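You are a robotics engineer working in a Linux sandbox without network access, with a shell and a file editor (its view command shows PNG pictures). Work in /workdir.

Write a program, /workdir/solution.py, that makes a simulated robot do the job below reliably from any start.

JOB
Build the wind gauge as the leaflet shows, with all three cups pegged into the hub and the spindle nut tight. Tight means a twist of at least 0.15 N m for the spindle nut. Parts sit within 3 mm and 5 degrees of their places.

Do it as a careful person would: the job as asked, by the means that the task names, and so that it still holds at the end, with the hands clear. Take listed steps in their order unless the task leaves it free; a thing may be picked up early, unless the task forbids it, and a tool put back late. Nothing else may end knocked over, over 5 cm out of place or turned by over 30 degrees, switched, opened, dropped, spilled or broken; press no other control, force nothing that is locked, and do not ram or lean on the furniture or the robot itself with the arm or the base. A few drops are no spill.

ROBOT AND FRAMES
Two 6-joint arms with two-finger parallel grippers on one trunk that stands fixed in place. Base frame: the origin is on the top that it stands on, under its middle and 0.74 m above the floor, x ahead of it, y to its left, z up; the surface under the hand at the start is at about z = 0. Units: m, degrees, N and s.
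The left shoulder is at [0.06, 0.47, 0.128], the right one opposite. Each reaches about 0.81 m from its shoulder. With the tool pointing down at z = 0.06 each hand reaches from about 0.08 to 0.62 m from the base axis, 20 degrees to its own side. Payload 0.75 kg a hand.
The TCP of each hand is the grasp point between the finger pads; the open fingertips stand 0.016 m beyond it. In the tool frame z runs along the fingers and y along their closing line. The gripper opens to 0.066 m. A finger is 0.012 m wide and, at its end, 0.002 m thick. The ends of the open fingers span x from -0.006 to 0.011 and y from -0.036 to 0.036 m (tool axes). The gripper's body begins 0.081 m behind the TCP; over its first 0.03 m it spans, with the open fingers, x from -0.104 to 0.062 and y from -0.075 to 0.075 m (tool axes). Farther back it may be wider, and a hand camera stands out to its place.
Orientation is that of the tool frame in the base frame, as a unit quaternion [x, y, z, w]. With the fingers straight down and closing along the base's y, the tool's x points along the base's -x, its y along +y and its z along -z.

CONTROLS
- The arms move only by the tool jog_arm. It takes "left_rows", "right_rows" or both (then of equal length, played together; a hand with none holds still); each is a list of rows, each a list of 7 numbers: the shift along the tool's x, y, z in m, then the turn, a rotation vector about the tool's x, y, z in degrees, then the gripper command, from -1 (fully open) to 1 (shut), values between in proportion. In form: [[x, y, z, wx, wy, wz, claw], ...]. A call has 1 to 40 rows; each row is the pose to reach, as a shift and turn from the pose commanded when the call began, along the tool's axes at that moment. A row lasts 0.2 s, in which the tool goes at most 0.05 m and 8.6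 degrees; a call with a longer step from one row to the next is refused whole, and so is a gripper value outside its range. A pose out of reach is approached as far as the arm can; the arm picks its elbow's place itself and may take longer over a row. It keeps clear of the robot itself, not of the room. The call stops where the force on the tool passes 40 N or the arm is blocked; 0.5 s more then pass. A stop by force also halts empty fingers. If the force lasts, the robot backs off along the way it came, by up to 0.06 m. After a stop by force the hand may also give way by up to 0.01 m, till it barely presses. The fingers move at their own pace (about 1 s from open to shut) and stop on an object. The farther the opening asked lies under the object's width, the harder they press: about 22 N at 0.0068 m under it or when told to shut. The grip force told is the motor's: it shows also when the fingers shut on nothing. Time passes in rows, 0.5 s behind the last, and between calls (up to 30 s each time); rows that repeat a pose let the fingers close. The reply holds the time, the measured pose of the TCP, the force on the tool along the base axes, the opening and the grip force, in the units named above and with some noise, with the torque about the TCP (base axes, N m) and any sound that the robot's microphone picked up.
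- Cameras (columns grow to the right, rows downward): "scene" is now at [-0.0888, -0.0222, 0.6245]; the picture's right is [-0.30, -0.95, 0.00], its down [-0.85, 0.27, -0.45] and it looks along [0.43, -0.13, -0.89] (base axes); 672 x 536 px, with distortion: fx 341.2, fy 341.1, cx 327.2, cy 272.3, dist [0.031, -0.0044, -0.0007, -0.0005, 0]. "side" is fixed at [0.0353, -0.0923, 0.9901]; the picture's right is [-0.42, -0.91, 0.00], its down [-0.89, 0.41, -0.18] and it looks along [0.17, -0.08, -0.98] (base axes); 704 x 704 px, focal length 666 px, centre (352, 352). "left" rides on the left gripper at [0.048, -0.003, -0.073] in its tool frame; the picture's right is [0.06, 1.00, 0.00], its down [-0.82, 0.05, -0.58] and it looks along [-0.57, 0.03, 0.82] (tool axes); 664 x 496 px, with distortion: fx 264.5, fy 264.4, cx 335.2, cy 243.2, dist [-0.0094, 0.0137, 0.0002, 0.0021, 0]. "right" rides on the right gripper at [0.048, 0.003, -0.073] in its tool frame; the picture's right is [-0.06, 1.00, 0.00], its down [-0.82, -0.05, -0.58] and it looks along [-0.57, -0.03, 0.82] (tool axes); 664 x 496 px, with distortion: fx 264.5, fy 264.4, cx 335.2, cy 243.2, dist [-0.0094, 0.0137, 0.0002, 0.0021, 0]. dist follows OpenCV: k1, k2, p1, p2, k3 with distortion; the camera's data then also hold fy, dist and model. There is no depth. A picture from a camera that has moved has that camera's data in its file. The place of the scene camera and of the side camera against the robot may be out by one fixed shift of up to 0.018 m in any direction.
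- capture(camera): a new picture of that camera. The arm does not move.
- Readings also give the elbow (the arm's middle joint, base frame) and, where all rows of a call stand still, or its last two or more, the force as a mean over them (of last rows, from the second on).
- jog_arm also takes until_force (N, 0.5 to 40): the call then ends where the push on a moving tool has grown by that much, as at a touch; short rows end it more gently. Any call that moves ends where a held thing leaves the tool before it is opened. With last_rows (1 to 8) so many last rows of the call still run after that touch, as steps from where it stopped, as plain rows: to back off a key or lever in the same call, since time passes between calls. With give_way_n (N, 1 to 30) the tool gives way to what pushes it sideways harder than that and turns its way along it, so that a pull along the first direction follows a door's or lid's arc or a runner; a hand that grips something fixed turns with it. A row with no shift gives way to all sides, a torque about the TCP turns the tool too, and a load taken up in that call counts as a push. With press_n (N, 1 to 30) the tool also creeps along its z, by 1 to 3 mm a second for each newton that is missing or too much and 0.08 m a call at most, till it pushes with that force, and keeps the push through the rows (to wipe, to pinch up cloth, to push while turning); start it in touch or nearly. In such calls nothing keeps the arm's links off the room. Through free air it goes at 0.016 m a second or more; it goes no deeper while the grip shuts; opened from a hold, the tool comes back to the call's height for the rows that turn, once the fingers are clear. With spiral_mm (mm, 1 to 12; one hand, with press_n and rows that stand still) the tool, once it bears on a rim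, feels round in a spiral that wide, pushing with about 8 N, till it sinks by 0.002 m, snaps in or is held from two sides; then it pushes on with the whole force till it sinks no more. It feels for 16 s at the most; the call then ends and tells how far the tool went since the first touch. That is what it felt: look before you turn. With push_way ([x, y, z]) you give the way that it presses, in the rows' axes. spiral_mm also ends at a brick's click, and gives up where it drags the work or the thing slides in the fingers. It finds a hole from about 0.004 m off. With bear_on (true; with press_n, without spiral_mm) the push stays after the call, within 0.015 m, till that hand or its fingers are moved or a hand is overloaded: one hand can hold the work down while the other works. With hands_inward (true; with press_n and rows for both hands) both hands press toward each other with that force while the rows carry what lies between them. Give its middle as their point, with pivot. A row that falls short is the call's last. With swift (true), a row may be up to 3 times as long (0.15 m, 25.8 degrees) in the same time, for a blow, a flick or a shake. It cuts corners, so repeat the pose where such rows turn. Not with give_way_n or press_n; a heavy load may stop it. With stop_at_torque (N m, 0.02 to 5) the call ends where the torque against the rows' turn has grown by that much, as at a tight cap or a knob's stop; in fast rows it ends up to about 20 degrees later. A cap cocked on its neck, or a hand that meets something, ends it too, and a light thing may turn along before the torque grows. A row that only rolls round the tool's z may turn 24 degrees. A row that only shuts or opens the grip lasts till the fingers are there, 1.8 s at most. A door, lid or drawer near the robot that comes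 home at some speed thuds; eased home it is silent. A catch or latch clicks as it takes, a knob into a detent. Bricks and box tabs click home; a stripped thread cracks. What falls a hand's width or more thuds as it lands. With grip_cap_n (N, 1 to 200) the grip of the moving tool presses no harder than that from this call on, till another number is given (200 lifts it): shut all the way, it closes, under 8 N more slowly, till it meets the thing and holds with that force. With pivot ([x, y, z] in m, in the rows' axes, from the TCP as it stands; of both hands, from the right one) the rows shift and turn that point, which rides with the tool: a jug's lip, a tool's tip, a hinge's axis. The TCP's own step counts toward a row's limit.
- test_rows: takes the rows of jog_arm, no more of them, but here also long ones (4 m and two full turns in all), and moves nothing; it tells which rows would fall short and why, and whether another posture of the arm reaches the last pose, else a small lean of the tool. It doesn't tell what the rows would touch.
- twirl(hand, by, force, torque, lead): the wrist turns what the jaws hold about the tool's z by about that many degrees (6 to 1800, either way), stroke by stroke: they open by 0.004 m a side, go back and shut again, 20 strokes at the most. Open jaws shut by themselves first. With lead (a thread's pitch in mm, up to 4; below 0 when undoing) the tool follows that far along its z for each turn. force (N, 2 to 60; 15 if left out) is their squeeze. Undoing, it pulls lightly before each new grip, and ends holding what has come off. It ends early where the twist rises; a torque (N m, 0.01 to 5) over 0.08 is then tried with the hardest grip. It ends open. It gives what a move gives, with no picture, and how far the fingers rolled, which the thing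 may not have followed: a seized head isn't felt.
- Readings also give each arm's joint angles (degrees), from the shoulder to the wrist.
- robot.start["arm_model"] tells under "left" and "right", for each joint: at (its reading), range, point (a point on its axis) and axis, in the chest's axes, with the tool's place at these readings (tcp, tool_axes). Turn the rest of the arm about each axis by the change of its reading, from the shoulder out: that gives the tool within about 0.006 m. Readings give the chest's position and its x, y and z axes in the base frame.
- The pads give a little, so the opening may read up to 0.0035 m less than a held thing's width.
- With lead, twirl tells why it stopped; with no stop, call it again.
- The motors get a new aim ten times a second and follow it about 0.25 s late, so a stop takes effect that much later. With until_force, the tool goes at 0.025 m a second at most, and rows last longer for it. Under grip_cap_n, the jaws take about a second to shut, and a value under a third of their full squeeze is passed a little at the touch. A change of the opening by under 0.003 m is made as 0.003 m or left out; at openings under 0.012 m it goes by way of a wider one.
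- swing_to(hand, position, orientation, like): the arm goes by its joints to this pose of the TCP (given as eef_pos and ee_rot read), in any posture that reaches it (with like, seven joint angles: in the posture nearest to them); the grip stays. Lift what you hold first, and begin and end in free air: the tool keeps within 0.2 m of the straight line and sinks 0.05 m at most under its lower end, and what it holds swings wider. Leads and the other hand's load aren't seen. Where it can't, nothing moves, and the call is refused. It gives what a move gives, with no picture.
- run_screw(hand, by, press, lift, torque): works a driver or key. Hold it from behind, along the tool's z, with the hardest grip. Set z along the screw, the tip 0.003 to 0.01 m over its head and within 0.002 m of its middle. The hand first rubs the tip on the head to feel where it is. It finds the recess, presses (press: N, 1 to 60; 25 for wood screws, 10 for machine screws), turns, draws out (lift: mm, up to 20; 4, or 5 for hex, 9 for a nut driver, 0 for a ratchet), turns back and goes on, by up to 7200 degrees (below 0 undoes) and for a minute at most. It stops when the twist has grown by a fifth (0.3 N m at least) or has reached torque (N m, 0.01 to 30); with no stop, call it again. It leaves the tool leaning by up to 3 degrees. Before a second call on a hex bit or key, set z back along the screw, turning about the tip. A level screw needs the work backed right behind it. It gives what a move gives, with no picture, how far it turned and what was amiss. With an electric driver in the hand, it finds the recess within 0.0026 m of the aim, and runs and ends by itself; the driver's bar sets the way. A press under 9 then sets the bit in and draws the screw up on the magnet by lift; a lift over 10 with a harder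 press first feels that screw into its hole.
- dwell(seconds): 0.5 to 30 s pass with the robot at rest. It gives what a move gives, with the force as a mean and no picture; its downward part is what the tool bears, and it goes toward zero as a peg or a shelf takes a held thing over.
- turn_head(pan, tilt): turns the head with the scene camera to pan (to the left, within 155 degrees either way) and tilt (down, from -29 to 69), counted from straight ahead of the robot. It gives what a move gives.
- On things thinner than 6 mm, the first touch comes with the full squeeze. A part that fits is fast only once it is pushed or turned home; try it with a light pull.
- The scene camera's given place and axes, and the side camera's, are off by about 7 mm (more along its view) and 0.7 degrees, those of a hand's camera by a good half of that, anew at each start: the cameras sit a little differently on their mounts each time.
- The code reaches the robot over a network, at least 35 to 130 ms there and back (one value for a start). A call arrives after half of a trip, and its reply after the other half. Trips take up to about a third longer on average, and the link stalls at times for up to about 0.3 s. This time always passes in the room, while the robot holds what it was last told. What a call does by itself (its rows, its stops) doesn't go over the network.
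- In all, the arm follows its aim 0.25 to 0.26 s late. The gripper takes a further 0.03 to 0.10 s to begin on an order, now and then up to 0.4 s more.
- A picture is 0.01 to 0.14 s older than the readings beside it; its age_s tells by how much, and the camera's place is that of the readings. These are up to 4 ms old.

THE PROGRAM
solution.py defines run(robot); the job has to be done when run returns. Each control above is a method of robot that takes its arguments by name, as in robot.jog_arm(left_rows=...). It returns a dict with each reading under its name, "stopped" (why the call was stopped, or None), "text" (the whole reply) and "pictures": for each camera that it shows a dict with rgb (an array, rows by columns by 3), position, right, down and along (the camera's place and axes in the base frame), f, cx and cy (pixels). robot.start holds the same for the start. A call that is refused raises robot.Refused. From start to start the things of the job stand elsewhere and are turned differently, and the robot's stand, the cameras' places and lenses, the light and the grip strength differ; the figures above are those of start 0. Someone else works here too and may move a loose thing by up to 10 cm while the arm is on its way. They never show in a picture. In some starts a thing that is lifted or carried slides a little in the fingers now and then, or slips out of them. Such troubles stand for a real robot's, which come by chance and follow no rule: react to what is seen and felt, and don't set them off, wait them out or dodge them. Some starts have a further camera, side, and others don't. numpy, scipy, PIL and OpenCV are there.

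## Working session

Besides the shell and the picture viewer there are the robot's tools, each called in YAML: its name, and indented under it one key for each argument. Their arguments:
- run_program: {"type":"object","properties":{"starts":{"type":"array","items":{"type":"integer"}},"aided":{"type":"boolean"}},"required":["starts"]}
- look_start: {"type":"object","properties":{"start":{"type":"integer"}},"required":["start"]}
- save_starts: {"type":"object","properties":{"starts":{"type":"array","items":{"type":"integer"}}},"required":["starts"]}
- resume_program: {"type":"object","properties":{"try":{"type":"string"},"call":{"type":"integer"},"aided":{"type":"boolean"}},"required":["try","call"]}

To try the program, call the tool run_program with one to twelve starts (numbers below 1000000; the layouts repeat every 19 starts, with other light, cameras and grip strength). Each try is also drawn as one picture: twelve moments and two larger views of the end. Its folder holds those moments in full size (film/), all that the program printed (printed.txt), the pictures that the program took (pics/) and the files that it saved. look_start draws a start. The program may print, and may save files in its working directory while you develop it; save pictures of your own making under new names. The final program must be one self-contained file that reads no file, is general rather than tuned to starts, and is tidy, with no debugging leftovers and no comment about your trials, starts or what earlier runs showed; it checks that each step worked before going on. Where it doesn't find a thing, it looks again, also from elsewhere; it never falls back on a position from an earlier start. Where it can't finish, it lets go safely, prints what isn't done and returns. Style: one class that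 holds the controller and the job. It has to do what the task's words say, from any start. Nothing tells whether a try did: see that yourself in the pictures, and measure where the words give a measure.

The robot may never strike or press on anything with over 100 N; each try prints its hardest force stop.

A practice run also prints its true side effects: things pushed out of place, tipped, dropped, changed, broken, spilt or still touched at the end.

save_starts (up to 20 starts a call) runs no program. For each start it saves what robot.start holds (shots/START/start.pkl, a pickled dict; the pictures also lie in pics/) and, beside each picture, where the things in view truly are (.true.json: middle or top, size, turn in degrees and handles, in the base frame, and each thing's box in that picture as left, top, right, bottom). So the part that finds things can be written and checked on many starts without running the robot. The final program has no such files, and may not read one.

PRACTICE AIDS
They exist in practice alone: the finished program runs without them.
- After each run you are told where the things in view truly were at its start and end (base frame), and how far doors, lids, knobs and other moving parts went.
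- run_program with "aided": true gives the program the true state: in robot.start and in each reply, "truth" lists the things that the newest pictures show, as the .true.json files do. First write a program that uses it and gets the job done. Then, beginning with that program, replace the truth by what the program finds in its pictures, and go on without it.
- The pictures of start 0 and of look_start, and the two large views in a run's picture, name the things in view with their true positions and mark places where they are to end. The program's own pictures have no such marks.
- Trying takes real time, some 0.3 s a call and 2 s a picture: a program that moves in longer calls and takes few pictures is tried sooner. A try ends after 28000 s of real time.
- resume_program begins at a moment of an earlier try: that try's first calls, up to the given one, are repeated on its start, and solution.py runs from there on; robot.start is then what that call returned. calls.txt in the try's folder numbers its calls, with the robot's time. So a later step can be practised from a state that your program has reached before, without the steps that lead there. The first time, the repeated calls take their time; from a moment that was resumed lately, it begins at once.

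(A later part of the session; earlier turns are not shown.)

```bash
cd /workdir && cat src/e_seeing*
```

```text
    # ------------------------------------------------------------ seeing

    def look(self, arm):
        """A view from a hand's camera."""
        view = make_view(self.robot.capture(camera=arm.hand)['pictures'][arm.hand])
        view.arm, view.read, view.opening = arm, arm.read, arm.opening
        return self.placed(view)

    @staticmethod
    def placed(view):
        arm = view.arm
        view.T = tool_at(arm.base, view.read + arm.offset) @ arm.mount
        view.blockers = [(FINGER, inv(arm.mount) @ F) for F in fingers(view.opening)]
        return view

    def look_from(self, arm, q):
        self.travel(arm, q)
        self.set_jaws(arm, OPEN)
        self.jog(arm, [arm.aim] * 2)
        return self.look(arm)

    def look_at(self, point, earlier=(), slant=30, away=0.11):
        """A close view of a point at about that slant: by the hand that took the earlier views, from another side."""
        options, points = [], self.obstacles()
        for arm in self.arms.values():
            toward = heading(point - arm.base)
            for side, lean, roll, more in grid([0, -45, 45], [-20, 0, 20, 40, 60], np.arange(0, 360, 45), [0, 0.04]):
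                R = down(toward + side, lean) @ about(Z, roll)
                T = pose(R, point - R @ [-0.01, 0, away + more])
                eye = apply(T, arm.mount[:3, 3])
                cost = ((angle(eye - point, Z) - slant) / 12) ** 2 + 0.5 * norm(rotvec(R @ self.tool(arm)[:3, :3].T))
                for view in earlier:
                    cost += short_of(45, angle(eye - point, view.T[:3, 3] - point)) / 3 + 25 * (view.arm is not arm)
                options.append((cost + 3 * arm.parked + 100 * more + self.whim(), arm, T, eye))
        best = np.inf, None, None
        for cost, arm, T, eye in sorted(options, key=lambda o: o[0]):
            if cost < best[0]:
                aside = point + 0.02 * np.array([X, Y, -X, -Y])
                for t in self.things:
                    cost += 2 * hits(t.shape, apply(inv(t.T), eye), apply(inv(t.T), aside), 5 * MM, 0.7).sum()
                more, q = self.effort(arm, [T], points, OPEN, best[0] - cost)
                if q is not None and np.all(self.clearance(arm, q, points, OPEN) > [0.02, 0.015, 0.045]):
                    best = cost + more, arm, q
        if best[1] is None:
            raise Setback('no hand can get a view there')
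        return self.look_from(*best[1:])

    def whim(self):
        """A chance cost that makes plans vary after setbacks."""
        return self.dice.random() * min(self.setbacks, 4)

    def blockers(self, view, thing):
        """What may hide a thing in a view."""
        held = {id(arm.held): self.tool(arm) @ arm.hold for arm in self.arms.values() if arm.held}
        return view.blockers + [(t.shape, inv(view.T) @ held.get(id(t), t.T)) for t in self.things if t is not thing]

    def refine(self, thing, T, views, spread, reaches=(6, 4, 3, 2, 2), axes=np.eye(3)):
        """Gives a thing's fitted pose and the share of its outline found; spread is in mm and degrees along axes."""
        frame = pose(axes, apply(T, thing.shape.middle))
        at = lambda x: frame @ nudge(x) @ inv(frame) @ T
        stands = [CUP_STAND] if thing.kind == 'cup' and tilt(T) < 15 and T[2, 3] < 0.025 else []
        terms = [(v, thing.shape, lambda x, v=v: inv(v.T) @ at(x),
                  self.blockers(v, thing) + [(stand, inv(v.T) @ T) for stand in stands]) for v in views]
        x, share = fit_edges(terms, np.array(spread) * np.repeat([MM, DEG], 3), reaches, len(views) - 1)
        return at(x), share

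    def scores(self, thing, views, poses, shifts, blur=1.5):
        """For each pose and each shift of it: how well the thing's colours fill its outline in the views."""
        return np.mean([[contrasts(v, thing.shape, inv(v.T) @ T, shifts @ v.T[:3, :3], self.blockers(v, thing), blur)
                         for T in poses] for v in views], axis=0)

    def search(self, thing, views, poses, shifts, blur=1.5):
        """The poses, each shifted to where it scores best, with that score; the best first."""
        scores = self.scores(thing, views, poses, shifts, blur)
        found = [(row.max(), shift(shifts[row.argmax()]) @ T) for row, T in zip(scores, poses)]
        return sorted(found, key=lambda f: -f[0])

    # ------------------------------------------------------------ calibration

    def scene_views(self):
        """Views from the head, turned to several sides, with both arms out of the way."""
        for pan in (-12, 25, -45):
            self.park(self.left)
            self.park(self.right)
            self.note(self.robot.turn_head(pan=pan, tilt=58))
            view = make_view(self.robot.capture(camera='scene')['pictures']['scene'])
            view.T = shift(self.scene_shift) @ view.T
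            view.blockers = [(FINGER, inv(view.T) @ self.tool(arm) @ F)
                             for arm in self.arms.values() for F in fingers(arm.opening)]
            yield view

    def find_foot(self):
        """Finds the foot from the head; what is built on it is taken to have gone with it."""
        foot = self.foot or Record(kind='foot', shape=SHAPES['foot'], T=np.eye(4), fitted=True)
        for view in self.scene_views():
            for spot in spots(view, 'green', 0.055)[:3]:
                T = self.search(foot, [view], [shift(spot * [1, 1, 0])], grid(span(24, 3), span(24, 3), [0]) * MM)[0][1]
                T, share = self.refine(foot, T, [view], (8, 8, 0.1, 1, 1, 0.01), (4, 3, 2, 2))
                if share > 0.5:
                    if not self.foot:
                        self.foot = foot
                        self.things.append(foot)
                    self.move_gauge(shift((T[:3, 3] - foot.T[:3, 3]) * [1, 1, 0]))
                    return self.find_leaflet(view)
        raise Setback('the foot is not to be seen')

    def find_leaflet(self, view):
        """Finds the leaflet's stand behind the foot, for the arms to keep clear of it."""
        self.things = [t for t in self.things if t.kind != 'leaflet']
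        leaflet = Record(kind='leaflet', shape=SHAPES['leaflet'], fitted=False)
        poses = [pose(about(Z, yaw), self.foot.T[:3, 3] + 0.18 * X) for yaw in span(15, 3)]
        T = self.search(leaflet, [view], poses, grid(span(120, 5), span(200, 5), [0]) * MM, 2.5)[0][1]
        leaflet.T = self.refine(leaflet, T, [view], (8, 8, 0.1, 0.1, 0.1, 3), (6, 4, 3, 2))[0]
        log_fit('leaflet', leaflet, [view], 0)
        self.things.append(leaflet)

    def move_gauge(self, M):
        for thing in [t for t in self.things if t.fitted] + self.doubtful():
            thing.T = M @ thing.T

    @staticmethod
    def fit_mount(arm, views):
        """Finds where the camera truly sits on the hand from the outlines of the fingers."""
        shifts = grid(span(10, 1.5), span(10, 1.5), span(17, 2.5)) * MM
        score = sum(contrasts(v, FINGER, inv(arm.mount) @ F, shifts @ arm.mount[:3, :3], blur=3)
                    for v in views for F in fingers(v.opening))
        mount = shift(-shifts[score.argmax()]) @ arm.mount
        terms = [(v, FINGER, lambda x, F=F: inv(nudge(x) @ mount) @ F, ()) for v in views for F in fingers(v.opening)]
        arm.mount = nudge(fit_edges(terms, [4 * MM] * 3 + [0.1 * DEG] * 3, (8, 5, 3, 3, 3))[0]) @ mount

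    def fit_arms(self, sightings):
        """Finds the flaws of the arms with which all sightings agree on one upright foot.

        A sighting is a view and the foot's pose in it. An arm's flaws are its joints' offsets and the shifts of its
        base and its camera.
        """
        spread = np.tile(np.r_[np.array([1, 0.6, 0.6, 4, 2, 3]) * DEG, np.array([2, 6, 1.5, 0.8, 0.8, 0.8]) * MM], 2)

        def errors(x):
            rows = []
            for view, seen in sightings:
                offset, base, camera = np.split(x[2:].reshape(2, 12)[int(view.arm is self.right)], [6, 9])
                T = tool_at(SHOULDER[view.arm.hand] + base, view.read + offset) @ shift(camera) @ view.arm.mount @ seen
                rows += [(apply(T, 0.05 * Z) - [*x[:2], 0.05]) / (0.5 * MM), T[:2, 2] / (0.3 * DEG)]
            return np.concatenate(rows + [x[2:] / spread])

        x = least_squares(errors, np.r_[self.foot.T[:2, 3], 0 * spread], loss='soft_l1', x_scale=0.01).x
        log('cal', len(sightings), np.sqrt(np.mean(errors(x)[:-24].reshape(-1, 5) ** 2, 0)), x[:2] / MM, *(x[2:].reshape(2, 12) * np.repeat([57.3, 1e3], 6)))
        self.move_gauge(shift([*x[:2], 0]) @ inv(self.foot.T))
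        for arm, flaws in zip((self.left, self.right), x[2:].reshape(2, 12)):
            arm.offset, arm.base, arm.mount = flaws[:6], SHOULDER[arm.hand] + flaws[6:9], shift(flaws[9:]) @ arm.mount

    def foot_views(self, arm):
        """Views of the foot from several sides."""
        foot = self.foot.T[:3, 3]
        for side, lean, roll in ((0, 10, 0), (-25, 25, 70), (0, 20, 140), (25, 25, -70), (0, 65, -90), (0, 65, 90)):
            for more in (0, 10, 20, 30):
                R = down(heading(foot - arm.base) + side, lean + more) @ about(Z, roll)
                T = pose(R, foot + 0.07 * Z - R @ [-0.035, 0, 0.16])
                q = posture_near(arm.base, T, self.joints(arm) * [1, 1, 1, 0, 1, 1])
                if q is None or abs(q[4]) <= 12 * DEG:
                    continue
                if np.all(self.clearance(arm, q, self.obstacles(), OPEN) > [0.035, 0.035, 0.07]):
                    yield self.look_from(arm, q)
                    break

    def sight_foot(self, views, reach):
        """The sightings of the foot in the views that show it well."""
        shifts = grid(span(reach, 4), span(reach, 4), span(reach / 3, 4)) * MM
        for view in map(self.placed, views):
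            T = self.search(self.foot, [view], [self.foot.T], shifts, 3)[0][1]
            T, share = self.refine(self.foot, T, [view], (10, 10, 10, 5, 5, 0.01), (12, 8, 5, 3, 2, 2))
            log('sighting', view.arm.hand, share)
            if share > 0.7:
                yield view, inv(view.T) @ T

    def calibrate(self):
        """Looks at the foot from several sides with each hand, to learn where the hands and cameras truly are."""
        self.scene_shift = np.zeros(3)
        self.find_foot()
        from_head, views = self.foot.T[:3, 3], []
        for arm in (self.left, self.right):
            own = list(self.foot_views(arm))
            self.fit_mount(arm, own)
            views += own
        for reach in (48, 12):
            sightings = list(self.sight_foot(views, reach))
            self.fit_arms(sightings)
        if any(sum(view.arm is arm for view, _ in sightings) < 3 for arm in self.arms.values()):
            raise Setback('the hands did not get to see the foot well')
        from_hands = self.foot.T[:3, 3]
        self.scene_shift = from_hands - from_head
        self.find_foot()
        log('again', (self.foot.T[:3, 3] - from_hands) / MM)
        if norm(self.foot.T[:3, 3] - from_hands) > 5 * MM:
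            raise Setback('the foot has moved meanwhile')
        self.move_gauge(shift(from_hands) @ inv(self.foot.T))

    # ------------------------------------------------------------ finding the parts

    def overviews(self):
        yield from self.scene_views()
        for x, y in ((0.42, -0.1), (0.42, 0.2), (0.2, 0.2), (0.2, -0.1), (0.25, -0.4), (0.42, -0.4),
                     (0.25, -0.6), (0.05, -0.2), (0.05, 0.2)):
            with suppress(Setback):
                yield self.look_at(np.array([x, y, 0]), slant=10, away=0.23)

    def lacks(self, kind):
        return sum(t.kind == kind for t in self.things) < PARTS[kind].count

    def survey(self):
        """Looks for the parts whose places are not known."""
        missed, views = [], self.overviews()
        while any(map(self.lacks, PARTS)) and (view := next(views, None)):
            for kind in filter(self.lacks, PARTS):
                patience = len(missed) + 4
                for spot in spots(view, SHAPES[kind].colour, PARTS[kind].radius):
                    tried = sum(k == kind and norm(p - spot) < 0.04 for k, p in missed)
                    if self.lacks(kind) and len(missed) < patience and tried < 2 and not self.explained(spot, view):
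                        if not self.inspect(kind, spot, view):
                            missed.append((kind, spot))

    def explained(self, spot, view):
        """Whether a view shows a known thing or the robot itself at a spot."""
        sight = apply(inv(view.T), [spot])
        return norm(TRUNK - spot).min() < 0.02 or any(hits(shape, inv(T)[:3, 3], apply(inv(T), sight), 0.007, 1.1)[0]
                                                      for shape, T in self.blockers(view, self.foot))

    def inspect(self, kind, spot, overview):
        """Looks closely whether a part lies at a spot, and how."""
        shape = SHAPES[kind]
        thing = Record(kind=kind, shape=shape, fitted=False)
        poses = [pose(R, np.r_[spot[:2] - (R @ shape.heart)[:2], -(shape.V @ R[2]).min()]) for R in PARTS[kind].rests]
        try:
            views = [self.look_at(spot, away=0.13 if kind == 'cup' else 0.11)]
            score, T = self.search(thing, views, poses, grid(span(33, 3), span(33, 3), [6]) * MM, 2.5)[0]
            log('glance', kind, spot / MM, score)
            if score < 0.18:
                return False
            views.append(self.look_at(apply(T, shape.middle), views, away=0.07 + np.ptp(shape.V[:, 0]) / 2))
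        except Setback:
            return False
        M = shift((apply(T, shape.heart) - spot) * [1, 1, 0])
        thing.T, share = self.fit_lying(thing, views, [M @ T for T in poses])
        painted = SEALS if kind == 'bearing' else shape
        colour = max(contrasts(v, painted, inv(v.T) @ thing.T, STILL, v.blockers).item() for v in views)
        known = any(t.kind == kind and norm(apply(t.T, shape.middle) - apply(thing.T, shape.middle)) < 0.01
                    for t in self.things)
        log_fit('inspect', thing, views, share, colour)
        if share < 0.55 or colour < 0.25 or known:
            return False
        self.things.append(thing)
        self.note_board(thing, overview)
        return True

    def fit_lying(self, thing, views, poses):
        """Fits a part that lies about as one of the poses. Gives its pose and the share of its outline found."""
        found = self.search(thing, views, poses, grid(span(12, 2), span(12, 2), [-1, 4, 9, 14, 19]) * MM, 2)
        rests = [T[2, :3].round(1).tolist() for _, T in found]
        starts = [T for i, (_, T) in enumerate(found) if rests[:i].count(rests[i]) < 2]
        fits = [self.refine(thing, T, views, (4, 4, 4, 8, 8, 10)) for T in starts[:14]]
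        T, share = max(fits, key=lambda fit: fit[1] + self.scores(thing, views, [fit[0]], STILL).item())
        rise = np.sin(tilt(T) * DEG) * thing.shape.V[:, 0].max()
        if thing.kind != 'cup' and tilt(T) < 90 and rise < 0.35 * BOARD_TOP:
            return self.refine(thing, stood_up(T, thing.shape.middle), views, (4, 4, 4, 0.01, 0.01, 10), (3, 2, 2))
        return T, share

    def note_board(self, thing, view):
        """The hub on its pin and a cup in its socket tell where their boards are, with the other pin and sockets."""
        if view is None or thing.kind not in ('hub', 'cup') or tilt(thing.T) > 8 or not 0.004 < thing.T[2, 3] < 0.018:
            return
        frame = pose(about(Z, heading(thing.T[:3, 0])), thing.T[:3, 3] * [1, 1, 0])
        if thing.kind == 'hub':
            frames, middle = [frame @ pose(R) for R in THIRDS], [0.01, 0.005, 0]
            posts = [lathe(*[(4, z) for z in (12, 18, 24)], n=6) + [x, y, 0] for x, y in ((0, 0), (46, -84))]
        else:
            frames, middle = [frame], [0.04, -0.0115, 0]
            posts = [grid(span(10, 5), span(10, 5) + y, (15, 22, 29)) for y in (-95, 0, 95)]
        board, spread = Record(kind='board', shape=SHAPES['board']), (10, 10, 0.1, 0.1, 0.1, 2)
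        frame = max(frames, key=lambda F: self.refine(board, F @ shift(middle), [view], spread, (9, 6, 4, 2, 2))[1])
        if not self.ground(frame[:3, 3]):
            self.boards.append(frame @ shift(middle))
            self.fixtures.append(apply(frame, np.vstack(posts) * MM))
```

```bash
cd /workdir && cat src/a_geometry* src/b_shapes*; cat off.py ed.py lg.sh build.py
```

```text
"""Builds the wind gauge: bearing, hub, three cups, rain cap and nut on the foot's spindle.

The hand cameras first calibrate both arms against the foot. Every part is then found by fitting its
outline to pictures: on the table, again in the fingers, and once more where it has been put.
"""
from contextlib import suppress
from functools import cache
from types import SimpleNamespace as Record

import cv2
import numpy as np
from scipy.optimize import least_squares
from scipy.spatial import ConvexHull
from scipy.spatial.transform import Rotation

# ---------------------------------------------------------------- poses and arm kinematics

X, Y, Z = np.eye(3)
MM, DEG = 1e-3, np.pi / 180
SIDE = {'left': -1, 'right': 1}
SHOULDER = {hand: np.array([0.06, -0.47 * side, 0.128]) for hand, side in SIDE.items()}
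UPPER_ARM, FOREARM, HAND = np.array([0.0595, 0, 0.3]), 0.3, 0.1997
AXES = (Z, Y, Y, Z, Y, Z)
LIMITS = DEG * np.array([[-172, 172], [-100, 68], [4, 174], [-172, 172], [-102, 123], [-172, 172]])
MASSES = ((1, (0.02, 0, 0.2), 0.8), (2, (0, 0, 0.11), 0.32), (3, (0, 0, 0.25), 0.41),
          (4, (0, 0, 0.04), 0.12), (5, (-0.01, 0, 0.09), 0.55))
GIVE = DEG * np.array([0.4, 0.17, 0.17, 2.5, 0.4, 3.0])  # of each joint, per N m
FRICTION = DEG * np.array([0.24, 0.55, 0.43, 0.1, 0.14, 0.3])  # the lead that a joint needs to move


def unit(v):
    v = np.asarray(v, float)
    return v / np.maximum(np.linalg.norm(v, axis=-1, keepdims=True), 1e-12)


def norm(v):
    return np.linalg.norm(v, axis=-1)


def turn(vector):
    return cv2.Rodrigues(np.asarray(vector, float))[0]


def about(axis, degrees):
    return turn(np.asarray(axis, float) * degrees * DEG)


def rotvec(R):
    return Rotation.from_matrix(R[:3, :3]).as_rotvec()


def pose(R=None, p=(0, 0, 0)):
    T = np.eye(4)
    if R is not None:
        T[:3, :3] = R
    T[:3, 3] = p
    return T


def shift(p):
    return pose(None, p)


def nudge(x):
    """The pose for a shift and a rotation vector."""
    return pose(turn(x[3:6]), x[:3])


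def inv(T):
    return pose(T[:3, :3].T, -T[:3, :3].T @ T[:3, 3])


def apply(T, P):
    return np.asarray(P, float) @ T[:3, :3].T + T[:3, 3]


def gap(A, B):
    """The shift and turn from pose A to pose B, in base axes."""
    return np.r_[B[:3, 3] - A[:3, 3], rotvec(B[:3, :3] @ A[:3, :3].T)]


def moved(T, x):
    return pose(turn(x[3:6]) @ T[:3, :3], T[:3, 3] + x[:3])


def angle(a, b):
    return np.degrees(np.arccos(np.clip(unit(a) @ unit(b), -1, 1)))


def heading(v):
    return np.degrees(np.arctan2(v[1], v[0]))


def tilt(T):
    return angle(T[:3, 2], Z)


def stood_up(T, pivot):
    """A pose turned upright about one of its points by the shortest way."""
    R = about(unit(np.cross(T[:3, 2], Z) + 1e-9 * X), tilt(T)) @ T[:3, :3]
    return pose(R, apply(T, pivot) - R @ pivot)


def grid(*axes):
    return np.stack(np.meshgrid(*axes), -1).reshape(-1, len(axes)).astype(float)


def span(reach, step):
    return np.arange(-round(reach / step), round(reach / step) + 1) * step


def short_of(wanted, value):
    return np.maximum(wanted - value, 0)


def down(yaw=0, lean=0):
    """A tool that points down; its camera is on the side away from yaw, and lean tips the fingers toward yaw."""
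    return about(Z, yaw) @ about(Y, -lean) @ np.diag([-1., 1, -1])


def links(base, q):
    """The frame after each of the six joints of an arm with its shoulder at base, and the tool's."""
    frames, T = [], np.eye(4)
    for axis, a, step in zip(AXES, q, (base, 0 * Z, UPPER_ARM, 0 * Z, FOREARM * Z, 0 * Z)):
        T = T @ pose(turn(axis * a), step)
        frames.append(T)
    return frames + [T @ shift(HAND * Z)]


def tool_at(base, q):
    return links(base, q)[-1]


def jacobian(frames, point):
    axes = np.array([T[:3, :3] @ axis for T, axis in zip(frames, AXES)])
    return np.vstack([np.cross(axes, [point - T[:3, 3] for T in frames[:6]]).T, axes.T])


def postures(base, T):
    """All joint angles, elbow up, that put the tool at T."""
    wrist = T[:3, 3] - HAND * T[:3, 2] - base
    a, d = norm(UPPER_ARM), norm(wrist)
    if not 0.1 < d < a + FOREARM - 0.002:
        return []
    bend = np.arccos((d * d - a * a - FOREARM ** 2) / (2 * a * FOREARM))
    crook = np.arctan2(UPPER_ARM[0], UPPER_ARM[2])
    q0 = np.arctan2(wrist[1], wrist[0])
    q1 = np.arctan2(norm(wrist[:2]), wrist[2]) - np.arctan2(FOREARM * np.sin(bend), a + FOREARM * np.cos(bend)) - crook
    q2 = bend + crook
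    W = (turn(Z * q0) @ turn(Y * (q1 + q2))).T @ T[:3, :3]
    both = [np.array([q0, q1, q2, np.arctan2(s * W[1, 2], s * W[0, 2]), s * np.arccos(np.clip(W[2, 2], -1, 1)),
                      np.arctan2(s * W[2, 1], -s * W[2, 0])]) for s in (1, -1)]
    return [q for q in both if np.all(q > LIMITS[:, 0]) and np.all(q < LIMITS[:, 1])]


def posture_near(base, T, q):
    return min(postures(base, T), key=lambda p: np.abs(p - q).sum(), default=None)


def between(start, end, count):
    """Postures from one to another; a nearly straight wrist stops rolling, as no pose tells its two rolls apart."""
    qs = np.linspace(start, end, count)
    rolled = np.cumsum(np.r_[0, 0.02 + (np.abs(qs[1:, 4] + qs[:-1, 4]) > 30 * DEG)])
    qs[:, 3::2] = start[3::2] + np.outer(rolled / rolled[-1], (end - start)[3::2])
    return qs


def strain(q):
    """A cost for a posture that is near a joint's end, stretched out or twisted."""
    margins = np.r_[np.minimum(q - LIMITS[:, 0], LIMITS[:, 1] - q), abs(q[4]) - 12 * DEG, q[2] - 25 * DEG] / DEG
    return np.sum(short_of(15, margins) ** 2) / 40 + abs(q[3]) / np.pi


def sag(q):
    """How far each joint's command has to lead for it to bear the arm's weight."""
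    frames = links(np.zeros(3), q)
    torque = np.zeros(6)
    for last, centre, mass in MASSES:
        torque[:last + 1] += 9.81 * mass * jacobian(frames, apply(frames[last], centre))[2, :last + 1]
    return GIVE * torque


def mirror(hand):
    """The signs between an arm's readings and the joint angles used here."""
    return np.array([SIDE[hand], 1, 1, SIDE[hand], 1, SIDE[hand]])
# ---------------------------------------------------------------- shapes (given in mm)


def ring(r, z, n=48):
    a = (np.arange(n) + 0.5) * 2 * np.pi / n
    r = r / np.sqrt(np.cos(np.pi / n))
    return np.column_stack([r * np.cos(a), r * np.sin(a), np.full(n, float(z))])


def lathe(*profile, n=48):
    return np.vstack([ring(r, z, n) for r, z in profile])


def box(xs, ys, zs):
    return np.array([[x, y, z] for x in xs for y in ys for z in zs], float)


def make_shape(colour, solids, marks=(), heart=None):
    """solids: (corners, colour) of convex pieces; marks: (loop, normal of its face, colour on its right or '').

    The heart is the middle of its main patch of colour.
    """
    corners, edges, normals, sharp, colours, planes = [], [], [], [], [], []
    for points, paint in solids:
        first = sum(map(len, corners))
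        hull = ConvexHull(points * MM)
        n = hull.equations[:, :3]
        planes.append(np.unique(hull.equations.round(6), axis=0))
        corners.append(points)
        for i, (face, others) in enumerate(zip(hull.simplices, hull.neighbors)):
            for j, k in enumerate(others):
                if paint and k > i and n[i] @ n[k] < 0.99999:
                    edges.append(np.delete(face, j) + first)
                    normals.append((n[i], n[k]))
                    sharp.append(n[i] @ n[k] < 0.8)
                    colours.append(paint)
    for loop, normal, paint in marks:
        first = sum(map(len, corners))
        corners.append(loop)
        for i in range(len(loop)):
            edges.append((first + i, first + (i + 1) % len(loop)))
            normals.append((normal, normal))
            sharp.append(True)
            colours.append(paint)
    V, E = np.vstack(corners) * MM, np.array(edges)
    along = np.vstack([np.linspace(a, b, 2 + int(norm(b - a) / (6 * MM))) for a, b in V[E]])
    cloud = along[np.unique((along / (5 * MM)).round(), axis=0, return_index=True)[1]]
    middle = (V.min(0) + V.max(0)) / 2
    return Record(colour=colour, V=V, E=E, N=np.array(normals, float), sharp=np.array(sharp), colours=np.array(colours),
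                  planes=planes, cloud=cloud, middle=middle, heart=middle if heart is None else np.array(heart) * MM)


def face(inner, outer, inner_z, outer_z, side, colour):
    """The marks round a coloured ring on the upper (1) or lower (-1) side of a part."""
    return [(ring(inner, inner_z, 32)[::side], side * Z, colour), (ring(outer, outer_z)[::-side], side * Z, colour)]


def in_bowl(points):
    return points @ about(X, -90).T + [72.6, 0, 20.9]


THIRDS = [about(Z, a) for a in (0, 120, 240)]
MOUTH = box((11.6, 24.8), (-6.3, 6.3), (20.3,))[[0, 2, 3, 1]]
PEG = np.vstack([box((-6, 6), (-6, 6), (1.4, 24.7)), box((-4.5, 4.5), (-4.5, 4.5), (0,))])
EASEL = np.vstack([box((0, 193), (-210, 210), (0,)), box((143,), (-210, 210), (265,))])
BOWL = lathe(*[(25 * np.cos(a), -25 * np.sin(a)) for a in np.arange(10) * np.pi / 19.5], n=40)
SEAL_MARKS = face(7.7, 12.6, 13.8, 13.8, 1, 'red') + face(7.7, 12.6, 0, 0, -1, 'red')
SHAPES = {
    'foot': make_shape('green', [(lathe((65, 0), (65, 10.3), (18.6, 19.1), n=72), 'green'),
                                 (lathe((14.6, 19.1), (11.9, 66.3), n=32), 'green'),
                                 (lathe((11.9, 66.3), (19.9, 74.4), (19.9, 82.9)), 'green'),
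                                 (lathe((5, 78), (5, 135.7), n=24), 'any'),
                                 (lathe((2.7, 135.7), (2.7, 151), n=16), 'any')], [(ring(15.4, 82.9), Z, '')]),
    'bearing': make_shape('steel', [(lathe((15, 0), (15, 13.8), n=32), 'steel')], SEAL_MARKS),
    'hub': make_shape('black', [(lathe((28.9, 0), (28.9, 2.8)), 'black'),
                                (lathe((10.4, 2.8), (10.4, 30.3), n=32), 'black'),
                                *[(box((8.4, 26.9), (-9.3, 9.3), (2.8, 20.3)) @ R.T, 'black') for R in THIRDS]],
                      [(ring(5.25, 30.3, 24), Z, '')] + [(MOUTH @ R.T, Z, '') for R in THIRDS]),
    'cup': make_shape('red', [(PEG, 'red'), (box((6, 48.6), (-3.8, 3.8), (17.3, 24.5)), 'red'), (in_bowl(BOWL), 'red')],
                      [(in_bowl(ring(22.7, 0, 40)), Y, '')], (72.6, -6, 20.9)),
    'cap': make_shape('white', [(lathe((28, 0), (28, 7.8), (8.2, 11.8)), 'any')],
                      face(5.15, 28, 11.8, 7.8, 1, 'white') + face(5.15, 28, 0, 0, -1, 'white')),
    'nut': make_shape('black', [(lathe((12.6, 4), (12.6, 14), n=32), 'black'), (lathe((7, 0), (7, 4), n=24), 'black')],
                      [(ring(2.7, 14, 16), Z, 'any'), (ring(2.7, 0, 16)[::-1], -Z, 'any')]),
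    'board': make_shape('wood', [(box((-80, 80), (-150, 150), (0, 8)), 'any')]),
    'leaflet': make_shape('white', [(EASEL, 'white')]),
}
SHAPES['leaflet'].cloud = MM * np.array([
    [x, y, z] for y, z in grid(span(210, 15), np.linspace(0, 265, 18))
    for x in np.arange(0.54 * z - 5, 193 - 0.18 * z, 20 if abs(y) == 210 else 200)])
SEALS = make_shape('red', [(lathe((15, 0), (15, 13.8), n=32), 'any')], SEAL_MARKS)
CUP_STAND = make_shape('wood', [(box((-9, 9), (-9, 9), (-4, 17)), 'any')])
FINGER = make_shape('black', [
    (np.vstack([[[-1.4, -0.2, 15.7], [8.1, 0.1, 16.6], [-1.4, 1.8, 15.7], [8.1, 1.7, 16.6]],
                box((-23.6, 20.9), (5.9, 28.1), (-45.7,))]), 'black'),
    (box((-5, 26), (7, 31), (-70, -33)), ''), (box((-28, 20), (6, 31), (-90, -43)), '')])
BODY = make_shape('black', [(box((-104, 62), (-75, 75), (-200, -81)), 'black'),
                            (box((25, 72), (-25, 25), (-115, -62)), 'black')])


def fingers(opening):
    """The poses of both fingers in the tool's frame."""
    return [np.diag([1., s, 1, 1]) @ shift(Y * opening / 2) for s in (1, -1)]


def distance(shape, P):
    """About how far points lie outside a shape."""
    return np.min([(P @ planes[:, :3].T + planes[:, 3]).max(1) for planes in shape.planes], axis=0)


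def hits(shape, eye, P, grow=0.0, upto=1.0):
    """Which of the sight lines from the eye to the points pass through the shape."""
    out = np.zeros(len(P), bool)
    for planes in shape.planes:
        rate = (P - eye) @ planes[:, :3].T
        t = (grow - planes[:, :3] @ eye - planes[:, 3]) / np.where(np.abs(rate) < 1e-12, 1e-12, rate)
        out |= np.where(rate < 0, t, 0).max(1, initial=0) < np.where(rate >= 0, t, upto).min(1, initial=upto)
    return out


# ---------------------------------------------------------------- how the parts lie, are held and sit

SPINDLE_TIP, BOARD_TOP, OPEN = 0.151, 0.008, 0.066
PAD = np.array([0.003, 0, 0.011])  # where the fingers hold a part, in the tool's frame
SOCKETS = [pose(R) @ shift([0.0182, 0, 0.004]) for R in THIRDS]
BOWL_UP = about(Y, -14) @ about(X, 90)
CUP_RESTS = (np.eye(3), BOWL_UP, about(X, 90), about(Y, 12) @ about(X, 90), about(X, -90))


def resting(tilts, spins=(0,)):
    """Orientations of a round part at these tilts, toward all sides."""
    return [about(Z, yaw) @ about(Y, lean) @ about(Z, spin) for lean in tilts for spin in spins
            for yaw in range(0, 360 if lean % 180 else 1, 30)]


def make_part(count, radius, seat, grips, rests):
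    """A kind of part: its radius from above, its height on the gauge, its grips and the ways it may lie.

    The grips, from above and from below, each give the width held and the height of the fingertips.
    """
    grips = np.array(grips) * MM
    return Record(count=count, radius=radius * MM, seat=seat * MM, grips=grips, width=grips[0, 0], rests=rests)


PARTS = {
    'cup': make_part(3, 20, 98.5, [(7.2, 0)], [about(Z, yaw) @ R for R in CUP_RESTS for yaw in range(0, 360, 6)]),
    'hub': make_part(1, 25, 94.5, [(20, 23.5), (57, 7)],
                     resting([0], range(0, 120, 15)) + resting([95, 140, 180], (0, 30, 60, 90))),
    'cap': make_part(1, 25, 125.5, [(54, 2), (54, 8)], resting([0, 14, 90, 180])),
    'nut': make_part(1, 11, 144, [(24.7, 4), (24.7, 11)], resting([0, 25, 45, 90, 155, 180])),
    'bearing': make_part(1, 12, 80, [(29, 5.5)], resting([0, 25, 45, 90]))}
RIMS = dict.fromkeys(PARTS, SPINDLE_TIP) | {'cup': PARTS['hub'].seat + 0.0203}  # where a part begins to go in


def wide(width):
    """The opening with which the fingers go round something."""
    return min(width + 0.019, OPEN)


@cache
def grasps(kind):
    """Poses of the tool in a part's frame, each with the width held and a cost."""
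    def clear(grasp):
        places = [grasp.T @ F for F in fingers(grasp.width + 4 * MM)]
        return all(distance(FINGER, apply(inv(T), SHAPES[kind].cloud)).min() > 0.5 * MM for T in places)

    found = []
    for (width, tips), side in zip(PARTS[kind].grips, (1, -1)):
        if kind == 'cup':
            ways = [(about(X, roll) @ about(Y, lean) @ down(yaw), [x * MM, 0, 0.0209],
                     yaw / 60 + (lean / 25) ** 2 + 6 * (x != 25))
                    for roll, yaw, lean, x in grid([0, -90, 90], [0, 180], np.arange(-56, 60, 10), [25, 15, 37])]
        else:
            ways = [(down(yaw, lean + 90 * (1 - side)), (tips + side * (5 + 2 * abs(np.sin(lean * DEG))) * MM) * Z,
                     (lean / 18) ** 2 if side > 0 else 52 - abs(lean) / 3.5)
                    for yaw, lean in grid(np.arange(0, 360, 15), span(90, 10))]
        found += [Record(T=pose(R, point - R @ PAD), width=width, cost=cost) for R, point, cost in ways]
    return sorted(filter(clear, found), key=lambda grasp: grasp.cost)
"""Offline access to the whole program: off.load(run, call) gives a builder from a snapshot; off.view(run, n) a saved view."""
import glob, pickle, re, numpy as np, cv2
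parts = [open(f).read().strip('\n') for f in sorted(glob.glob('/workdir/src/*.py'))]
text = parts[0]
for p in parts[1:]:
    text += ('\n\n' if p.startswith('    ') else '\n\n\n') + p
def log(*a):
    if VERBOSE: print("  ", *a)
def log_fit(tag, thing, views, share, *a, **k): log(tag, round(share, 2), *[np.round(x, 2).tolist() for x in a])
def log_truth(*a): pass
VERBOSE = True
exec(text, globals())
np.set_printoptions(precision=1, suppress=True, linewidth=200)
U = np.array([1e3] * 3 + [57.3] * 3)
NAMES = {'wind gauge foot': 'foot', 'rotor hub': 'hub', 'wind cup': 'cup', 'rain cap': 'cap', 'spindle nut': 'nut', 'ball bearing': 'bearing'}
def folder(run): return min(glob.glob(f'/workdir/runs/{run}*'), key=len)
def load(run, call=None):
    if call is None: call = min(int(re.findall(r'state(\d+)', f)[0]) for f in glob.glob(folder(run) + '/state*.pkl'))
    b = WindGaugeBuilder.__new__(WindGaugeBuilder)
    b.__dict__.update(pickle.load(open(f'{folder(run)}/state{call}.pkl', 'rb')))
    for t in b.things: t.shape = SHAPES[t.kind]
    for a in b.arms.values(): a.base = getattr(a, 'base', SHOULDER[a.hand])
    return b
def view(run, n):
    d = pickle.load(open(f'{folder(run)}/view{n}.pkl', 'rb'))
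    v = Record(**d, maps={}); v.rgb = cv2.imdecode(d['rgb'], 1).astype(np.float32)
    v.blockers = [(FINGER, inv(v.mount) @ F) for F in fingers(v.opening)]
    v.tool = v.T @ inv(v.mount)
    return v
def zoom(v, items, point, half=40, k=6, blockers=None):
    c = project(v, apply(inv(v.T), point)).astype(int) - half
    im = np.clip(255 * (np.maximum(v.rgb[..., ::-1], 0) / 255) ** 0.6, 0, 255).astype(np.uint8)
    im = cv2.warpAffine(im, np.float32([[k, 0, -(c[0] - 0.5) * k - 0.5], [0, k, -(c[1] - 0.5) * k - 0.5]]), (2 * half * k,) * 2, flags=cv2.INTER_CUBIC)
    for shape, T in items:
        l = outline(v, shape, inv(v.T) @ T, v.blockers if blockers is None else blockers)
        for p, o in zip(l.uv, l.outer):
            cv2.circle(im, tuple((((p - c + 0.5) * k - 0.5) * 16).astype(int)), 20, (0, 255, 255) if o else (255, 255, 0), -1, cv2.LINE_AA, 4)
    return im
import glob
def sub(f,a,b,n=1):
    f=glob.glob(f'/workdir/src/{f}_*.py')[0] if len(f)==1 else f
    s=open(f).read(); assert s.count(a)>=1,(f,a); assert n!=1 or s.count(a)==1,(f,a,s.count(a)); open(f,'w').write(s.replace(a,b))
def method(f,name,new):
    """Replaces a whole method or function."""
    import re
    f=glob.glob(f'/workdir/src/{f}_*.py')[0]; s=open(f).read()
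    m=re.search(r'^((?: *@\w+\n)?)( *)def '+name+r'\(.*?\n(?=\n+\2\S|\n+[^ \n]|\n*\Z)',s,flags=re.S|re.M); assert m,name
    open(f,'w').write(s[:m.start()]+new.lstrip('\n')+s[m.end():] if new.strip() else s[:m.start()]+s[m.end():].lstrip('\n'))
#!/bin/bash
# lg.sh RUN START [pattern to drop]
grep -v -E " (${3:-way|sighting|glance|pick|at grasp|shut|resync|stroke|gauge|rotor turned|snapshot|friction}) " /workdir/runs/$1_start$2/log.txt | sed -E "s/; the commanded pose.*//; s/\('foot'.*//; s/ \| stopped in row 2.*//" | cut -c1-${W:-150}
"""build.py final | dev [stop=N] [from=run:call] [ex=script.py]: concatenates src into solution.py."""
import sys, glob, base64, zlib, re
parts = [open(f).read().strip('\n') for f in sorted(glob.glob('/workdir/src/*.py'))]
text = parts[0]
for p in parts[1:]:
    text += ('\n\n' if p.startswith('    ') else '\n\n\n') + p
text += '\n'
opt = dict(a.split('=') for a in sys.argv[2:])
if sys.argv[1] == 'final':
    text = re.sub(r'^ *log(_\w+)?\(.*\n', '', text, flags=re.M)
else:
    text += f"STOP = {opt.get('stop')}\n"
    if 'from' in opt:
        run, call = opt['from'].split(':')
        d = glob.glob(f'/workdir/runs/{run}*/state{call}.pkl')[0]
        text += f"STATE = {base64.b64encode(zlib.compress(open(d, 'rb').read()))!r}\nSTATE_CALL = {call}\n"
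    text += open('/workdir/harness.py').read()
    if 'ex' in opt: text += open(opt['ex']).read()
open('/workdir/solution.py', 'w').write(text)
compile(text, 'solution.py', 'exec')
print(len(text.split('\n')), 'lines')
```

```bash
cd /workdir && grep -n -B8 -A10 "stopped" runs/039_start133005/log.txt | cut -c1-220 | head -60
```

```text
92-154 gauge  share 0.96 [ 0.2 -0.5 -0.6] [0.3 0.1 0. ]
93-154 confirm bearing at [289.2 -49.9  85.7] tilt 1 share 0.86 0.46 [-0.1 -0.1 -1.2  0.3  0.5 -0. ]
94-154 snapshot [hub cup cup cup cap nut] clock 310.10 cpu 47.21
95-154 plan hub right 0.00 0.00 [ 39.7  -7.9 121.2   0.   66.7 -81.4] [ 0.  0. -1.]
96-154 way 2 15.00 [22. 25. 70.]
97-158 pick hub at [ 281.8 -279.5   20.6] tilt 0 share 0.93 [-5.3  1.5  0.1  0.   0.  -1. ]
98-164 pick hub at [ 281.3 -279.9   20.9] tilt 0 share 0.90 [-0.5 -0.4  0.3  0.   0.  -0.3]
99-170 at grasp [-1.7 -0.7 -1.2 -0.4  0.5  0.2]
100:171 TEXT jog_arm stopped in row 1 (right hand): the force on the tool passed its limit at 40 N (the readings are from after the stop); the commanded pose is now the measured one
101-171 shut 19.20
102-173 load hub at [ 280.1 -280.2   52.2] tilt 1 share 0.88 [ 0.1  0.2 -0.6  0.3 -0.6 -0. ]
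103-173 way 2 2.00 [10.9 25.  26.5]
104-174 resync right [ 0.  -0.  -0.3  0.4  0.3 -0.1] [ 40.6  -5.1 126.5   0.1  58.7 -79.5] [ 58.3  14.8  73.8   0.2  90.5 148.2]
105-178 load hub at [289.8 -89.3 188.3] tilt 0 share 0.90 [ 0.2  0.  -0.4  0.1  0.5 -0. ]
106-178 rotor turned 0 0
107-178 gauge  share 0.98 [-0.2  0.1 -0.5] [-0.1  0.2  0. ]
108-188 over [289.2 -51.8 195.6]
109-189 blocked 60.96 57.50
110:190 TEXT jog_arm the right tool went since the first touch: [-0.0011, -0.0013, -0.0436] | stopped in row 2 (right hand): it sank and bears again, or is held from two sides; the commanded pose is now the measured one
111-190 felt [-0.1  0.2 -1.4  0.9 -0.4 -0.1]
112-191 eased [-0.1  0.  -1.4  0.8 -0.4 -0.1] [0.30 0.20 -0.50]
113-191 lowered hub -1.37
114-192 opened [-0.1  0.  -0.1]
115-193 left [ 0.6 -0.5  0.   0.  -0.2 -0.1]
116-193 way 2 15.00 [22. 25. 70.]
117-197 way 2 15.00 [22. 25. 70.]
118-200 rotor turned 0 0
119-200 gauge  share 0.95 [0.4 0.2 0.3] [-0.1 -0.   0. ]
120-200 gauge  share 0.90 [-0.2 -0.1 -0.4] [-0.1  0.2  0. ]
--
147-253 shut 6.80
148-255 load cup at [136.6 148.9  44.4] tilt 92 share 0.88 [ 0.   0.  -1.  -0.6  0.2 -0.2]
149-255 way 5 0.05 [21.4 25.  20.5]
150-261 load cup at [212.5 -68.6 172.4] tilt 0 share 0.84 [ 0.  -0.  -0.1  0.3  0.2 -0.1]
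151-261 rotor turned 3 0.42
152-261 gauge  share 0.78 [ 0.8 -1.2  1. ] [ 0.3 -0.5 -3. ]
153-272 over [236.8 -55.  142.8]
154-275 blocked 14.50 11.30
155:276 TEXT jog_arm the right tool went since the first touch: [-0.0007, -0.0012, -0.0151] | stopped in row 2 (right hand): it sank and bears again, or is held from two sides; the commanded pose is now the measured one
156-276 felt [-0.8 -1.3 -0.6  1.2 -0.9  1.1]
157-277 eased [-0.7 -1.3 -0.5  1.2 -0.9  1.1] [0.20 -1.70 1.80]
158-277 lowered cup -0.54
159-278 load cup at [225.4 -42.1 119.6] tilt 3 share 0.82 [ 0.7 -0.4 -0.3  0.7  1.1 -0.6]
160-279 opened [ 0.1 -0.2  0.1]
161-280 left [-0.5  0.3  0.6  0.1  0.1  0.3]
162-280 way 3 0.31 [20.6 25.  30.9]
163-285 way 2 15.00 [22. 25. 70.]
164-288 rotor turned 0 1.02
165-288 gauge  share 0.87 [-0.2  0.5  0.3] [0.3 0.  1.4]
--
245-446 shut 54.90
246-448 load cap at [349.7 146.6  48.7] tilt 1 share 0.92 [ 0.1 -0.5 -0.1  0.2 -0.4  0. ]
247-448 way 3 2.00 [18.5 25.  32.5]
248-454 load cap at [288.1 -12.1 180.6] tilt 1 share 0.91 [ 0.1  0.   0.  -0.  -0.  -0. ]
249-454 rotor turned 0 1.05
250-454 gauge  share 0.88 [ 0.4 -0.9  0.2] [ 0.3 -0.6  0.8]
251-465 over [287.8 -47.3 175.1]
252-473 blocked 10.04 5.50
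253:474 TEXT jog_arm the left tool went since the first touch: [-0.0005, 0.0005, -0.0113] | stopped in row 2 (left hand): it sank and bears again, or is held from two sides; the commanded pose is now the measured one
254-474 felt [-0.3 -0.2 -1.3 -2.  -0.8  0. ]
```

```bash
cd /workdir && sed -n 160,176p runs/039_start133005/calls.txt | cut -c1-260; ls runs/039_start133005 | grep -E "o01(5|6|7)"; cat harness.py
```

```text
160 319.4 s jog_arm
161 320.4 s jog_arm
162 321.4 s jog_arm
163 322.3 s jog_arm
164 322.4 s capture
165 323.8 s jog_arm
166 324.8 s jog_arm
167 325.7 s jog_arm
168 326.7 s jog_arm
169 327.9 s jog_arm
170 328.9 s jog_arm
171 330.0 s jog_arm
172 331.9 s jog_arm
173 332.0 s capture
174 339.1 s jog_arm
175 339.9 s swing_to
176 340.8 s jog_arm
o0154_confirm0.jpg
o0154_confirm1.jpg
o0154_gauge0.jpg
o0158_pick0.jpg
o0164_pick0.jpg
o0173_load0.jpg
o0178_gauge0.jpg
o0178_load0.jpg


# ---- development only
import pickle, base64, zlib, traceback, time
np.set_printoptions(precision=1, suppress=True, linewidth=200)
U = np.array([1e3] * 3 + [57.3] * 3)
NAMES = {'wind gauge foot': 'foot', 'rotor hub': 'hub', 'wind cup': 'cup', 'rain cap': 'cap', 'spindle nut': 'nut', 'ball bearing': 'bearing', 'wind gauge leaflet': 'leaflet'}
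B = None
LOG = open('log.txt', 'w')
class Spy:
    def __init__(self, robot):
        self.r, self.start, self.Refused, self.n, self.last, self.truth = robot, robot.start, robot.Refused, 0, robot.start, robot.start.get('truth')
    def __getattr__(self, name):
        def f(**k):
            self.n += 1
            try: r = getattr(self.r, name)(**k)
            except self.Refused as e:
                self.n -= 1; log('REFUSED', name, str(e)[:300], k if name != 'jog_arm' else ''); raise
            if 'clock' in r: self.last = r
            if r.get('truth'): self.truth = r['truth']
            extra = [l for l in r['text'].split('\n') if not l.startswith(('left_', 'right_', 'clock', 'chest', 'head', 'left joints', 'right joints', 'stops so far')) and l.strip()] if name != 'capture' else []
            if extra: log('TEXT', name, ' | '.join(extra)[:300])
            if 'clock' in r:
                for h in SIDE:
                    if r[h + '_contact_force'][2] > 17 or norm(r[h + '_contact_force']) > 27: log('FORCE', name, h, r[h + '_contact_force'])
            return r
        return f
def fmt(a):
    if isinstance(a, list): return '[' + ' '.join(map(fmt, a)) + ']'
    if isinstance(a, np.floating): a = float(a)
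    if isinstance(a, float): return f'{a:.2f}'
    return str(a)
def log(*a):
    print(B.robot.n if B else 0, *map(fmt, a), file=LOG, flush=True)
def truth_of(kind, p):
    c = [th for th in (B.robot.truth or []) if NAMES.get(th['name']) == kind]
    return min(c, key=lambda th: norm(np.array(th['centre']) - p), default=None)
def centre(thing, T):
    c = thing.shape.middle.copy()
    if thing.kind == 'hub': c[:2] = 0
    return apply(T, c)
def log_fit(tag, thing, views, share, *more, T=None):
    err = ''
    if thing is not None:
        T = thing.T if T is None else T
        th = truth_of(thing.kind, centre(thing, T))
        err = f'{thing.kind} at {centre(thing, T) / MM} tilt {tilt(T):.0f}'
        if th: err += f" err {(centre(thing, T) - th['centre']) / MM} t{th['tilt']}"
    log(tag, err, 'share', float(share), *more)
    for i, v in enumerate(views): overlay(B, v, f'{tag}{i}', thing, T)
def log_truth(tag, arm, *more):
    if B.robot.truth:
        B.robot.truth = B.robot.r.capture(camera='scene').get('truth'); B.robot.n += 1
    out = []
    for kind in ([arm.held.kind] if arm.held else ['nut']) + ['foot']:
        th = truth_of(kind, B.tool(arm)[:3, 3])
        if th: out.append((kind, th['centre'], th['yaw'], th['tilt']))
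    log(tag, B.tool(arm)[:3, 3] / MM, *more, *out)
def overlay(b, view, name, thing=None, T=None):
    items = [(t, b.tool(a) @ a.hold if (a := next((a for a in b.arms.values() if a.held is t), None)) else t.T) for t in b.things if t is not thing]
    if thing is not None: items.append((thing, T))
    im = np.clip(255 * (np.maximum(view.rgb[..., ::-1], 0) / 255) ** 0.7, 0, 255).astype(np.uint8)
    im = cv2.resize(im, None, fx=2, fy=2, interpolation=cv2.INTER_CUBIC)
    items += [(Record(shape=SHAPES['board']), Tb) for Tb in b.boards]
    for t, T in items:
        l = outline(view, t.shape, inv(view.T) @ T, b.blockers(view, t))
        for p, o in zip(l.uv, l.outer):
            cv2.circle(im, tuple((((p + 0.5) * 2 - 0.5) * 16).astype(int)), 14, ((0, 255, 255) if o else (255, 255, 0)) if t is thing or thing is None else (255, 0, 255), -1, cv2.LINE_AA, 4)
    cv2.putText(im, f'{b.robot.n} {name}', (330, 60), 0, 1.0, (255, 0, 0), 2)
    cv2.imwrite(f'o{b.robot.n:04d}_{name}.jpg', im, [1, 85])
def log_state(b):
    d = {k: v for k, v in b.__dict__.items() if k != 'robot'}
    shapes = [t.shape for t in b.things]
    for t in b.things: t.shape = None
    pickle.dump(d, open(f'state{b.robot.n}.pkl', 'wb'))
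    for t, s in zip(b.things, shapes): t.shape = s
    log('snapshot', b.undone(), 'clock', b.robot.last.get('clock'), 'cpu', time.process_time())
    if STOP is not None and len(b.undone()) <= STOP: raise SystemExit
_look = WindGaugeBuilder.look
def look(self, arm):
    v = _look(self, arm)
    pickle.dump(dict(T=v.T, K=v.K, dist=v.dist, rgb=cv2.imencode('.png', np.clip(v.rgb, 0, 255).astype(np.uint8))[1], hand=arm.hand, read=v.read, offset=arm.offset, mount=arm.mount, opening=v.opening, truth=self.robot.truth), open(f'view{self.robot.n}.pkl', 'wb'))
    return v
WindGaugeBuilder.look = look
_print = print
def restore(robot):
    b = WindGaugeBuilder.__new__(WindGaugeBuilder)
    b.__dict__.update(pickle.loads(zlib.decompress(base64.b64decode(STATE))))
    b.robot = Spy(robot); b.robot.n = STATE_CALL
    for t in b.things: t.shape = SHAPES[t.kind]
    for a in b.arms.values(): a.base = getattr(a, 'base', SHOULDER[a.hand])
    if 'clock' in robot.start: b.note(robot.start)
    return b
_init = Setback.__init__
Setback.__init__ = lambda self, *a: (log('SETBACK', *a), _init(self, *a))[1]
def run(robot):
    global B
    B = restore(robot) if 'STATE' in globals() else WindGaugeBuilder(Spy(robot))
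    try: (globals().get('experiment') or WindGaugeBuilder.build)(B)
    except SystemExit: pass
    except Exception: print(traceback.format_exc()[-900:]); log(traceback.format_exc())
```

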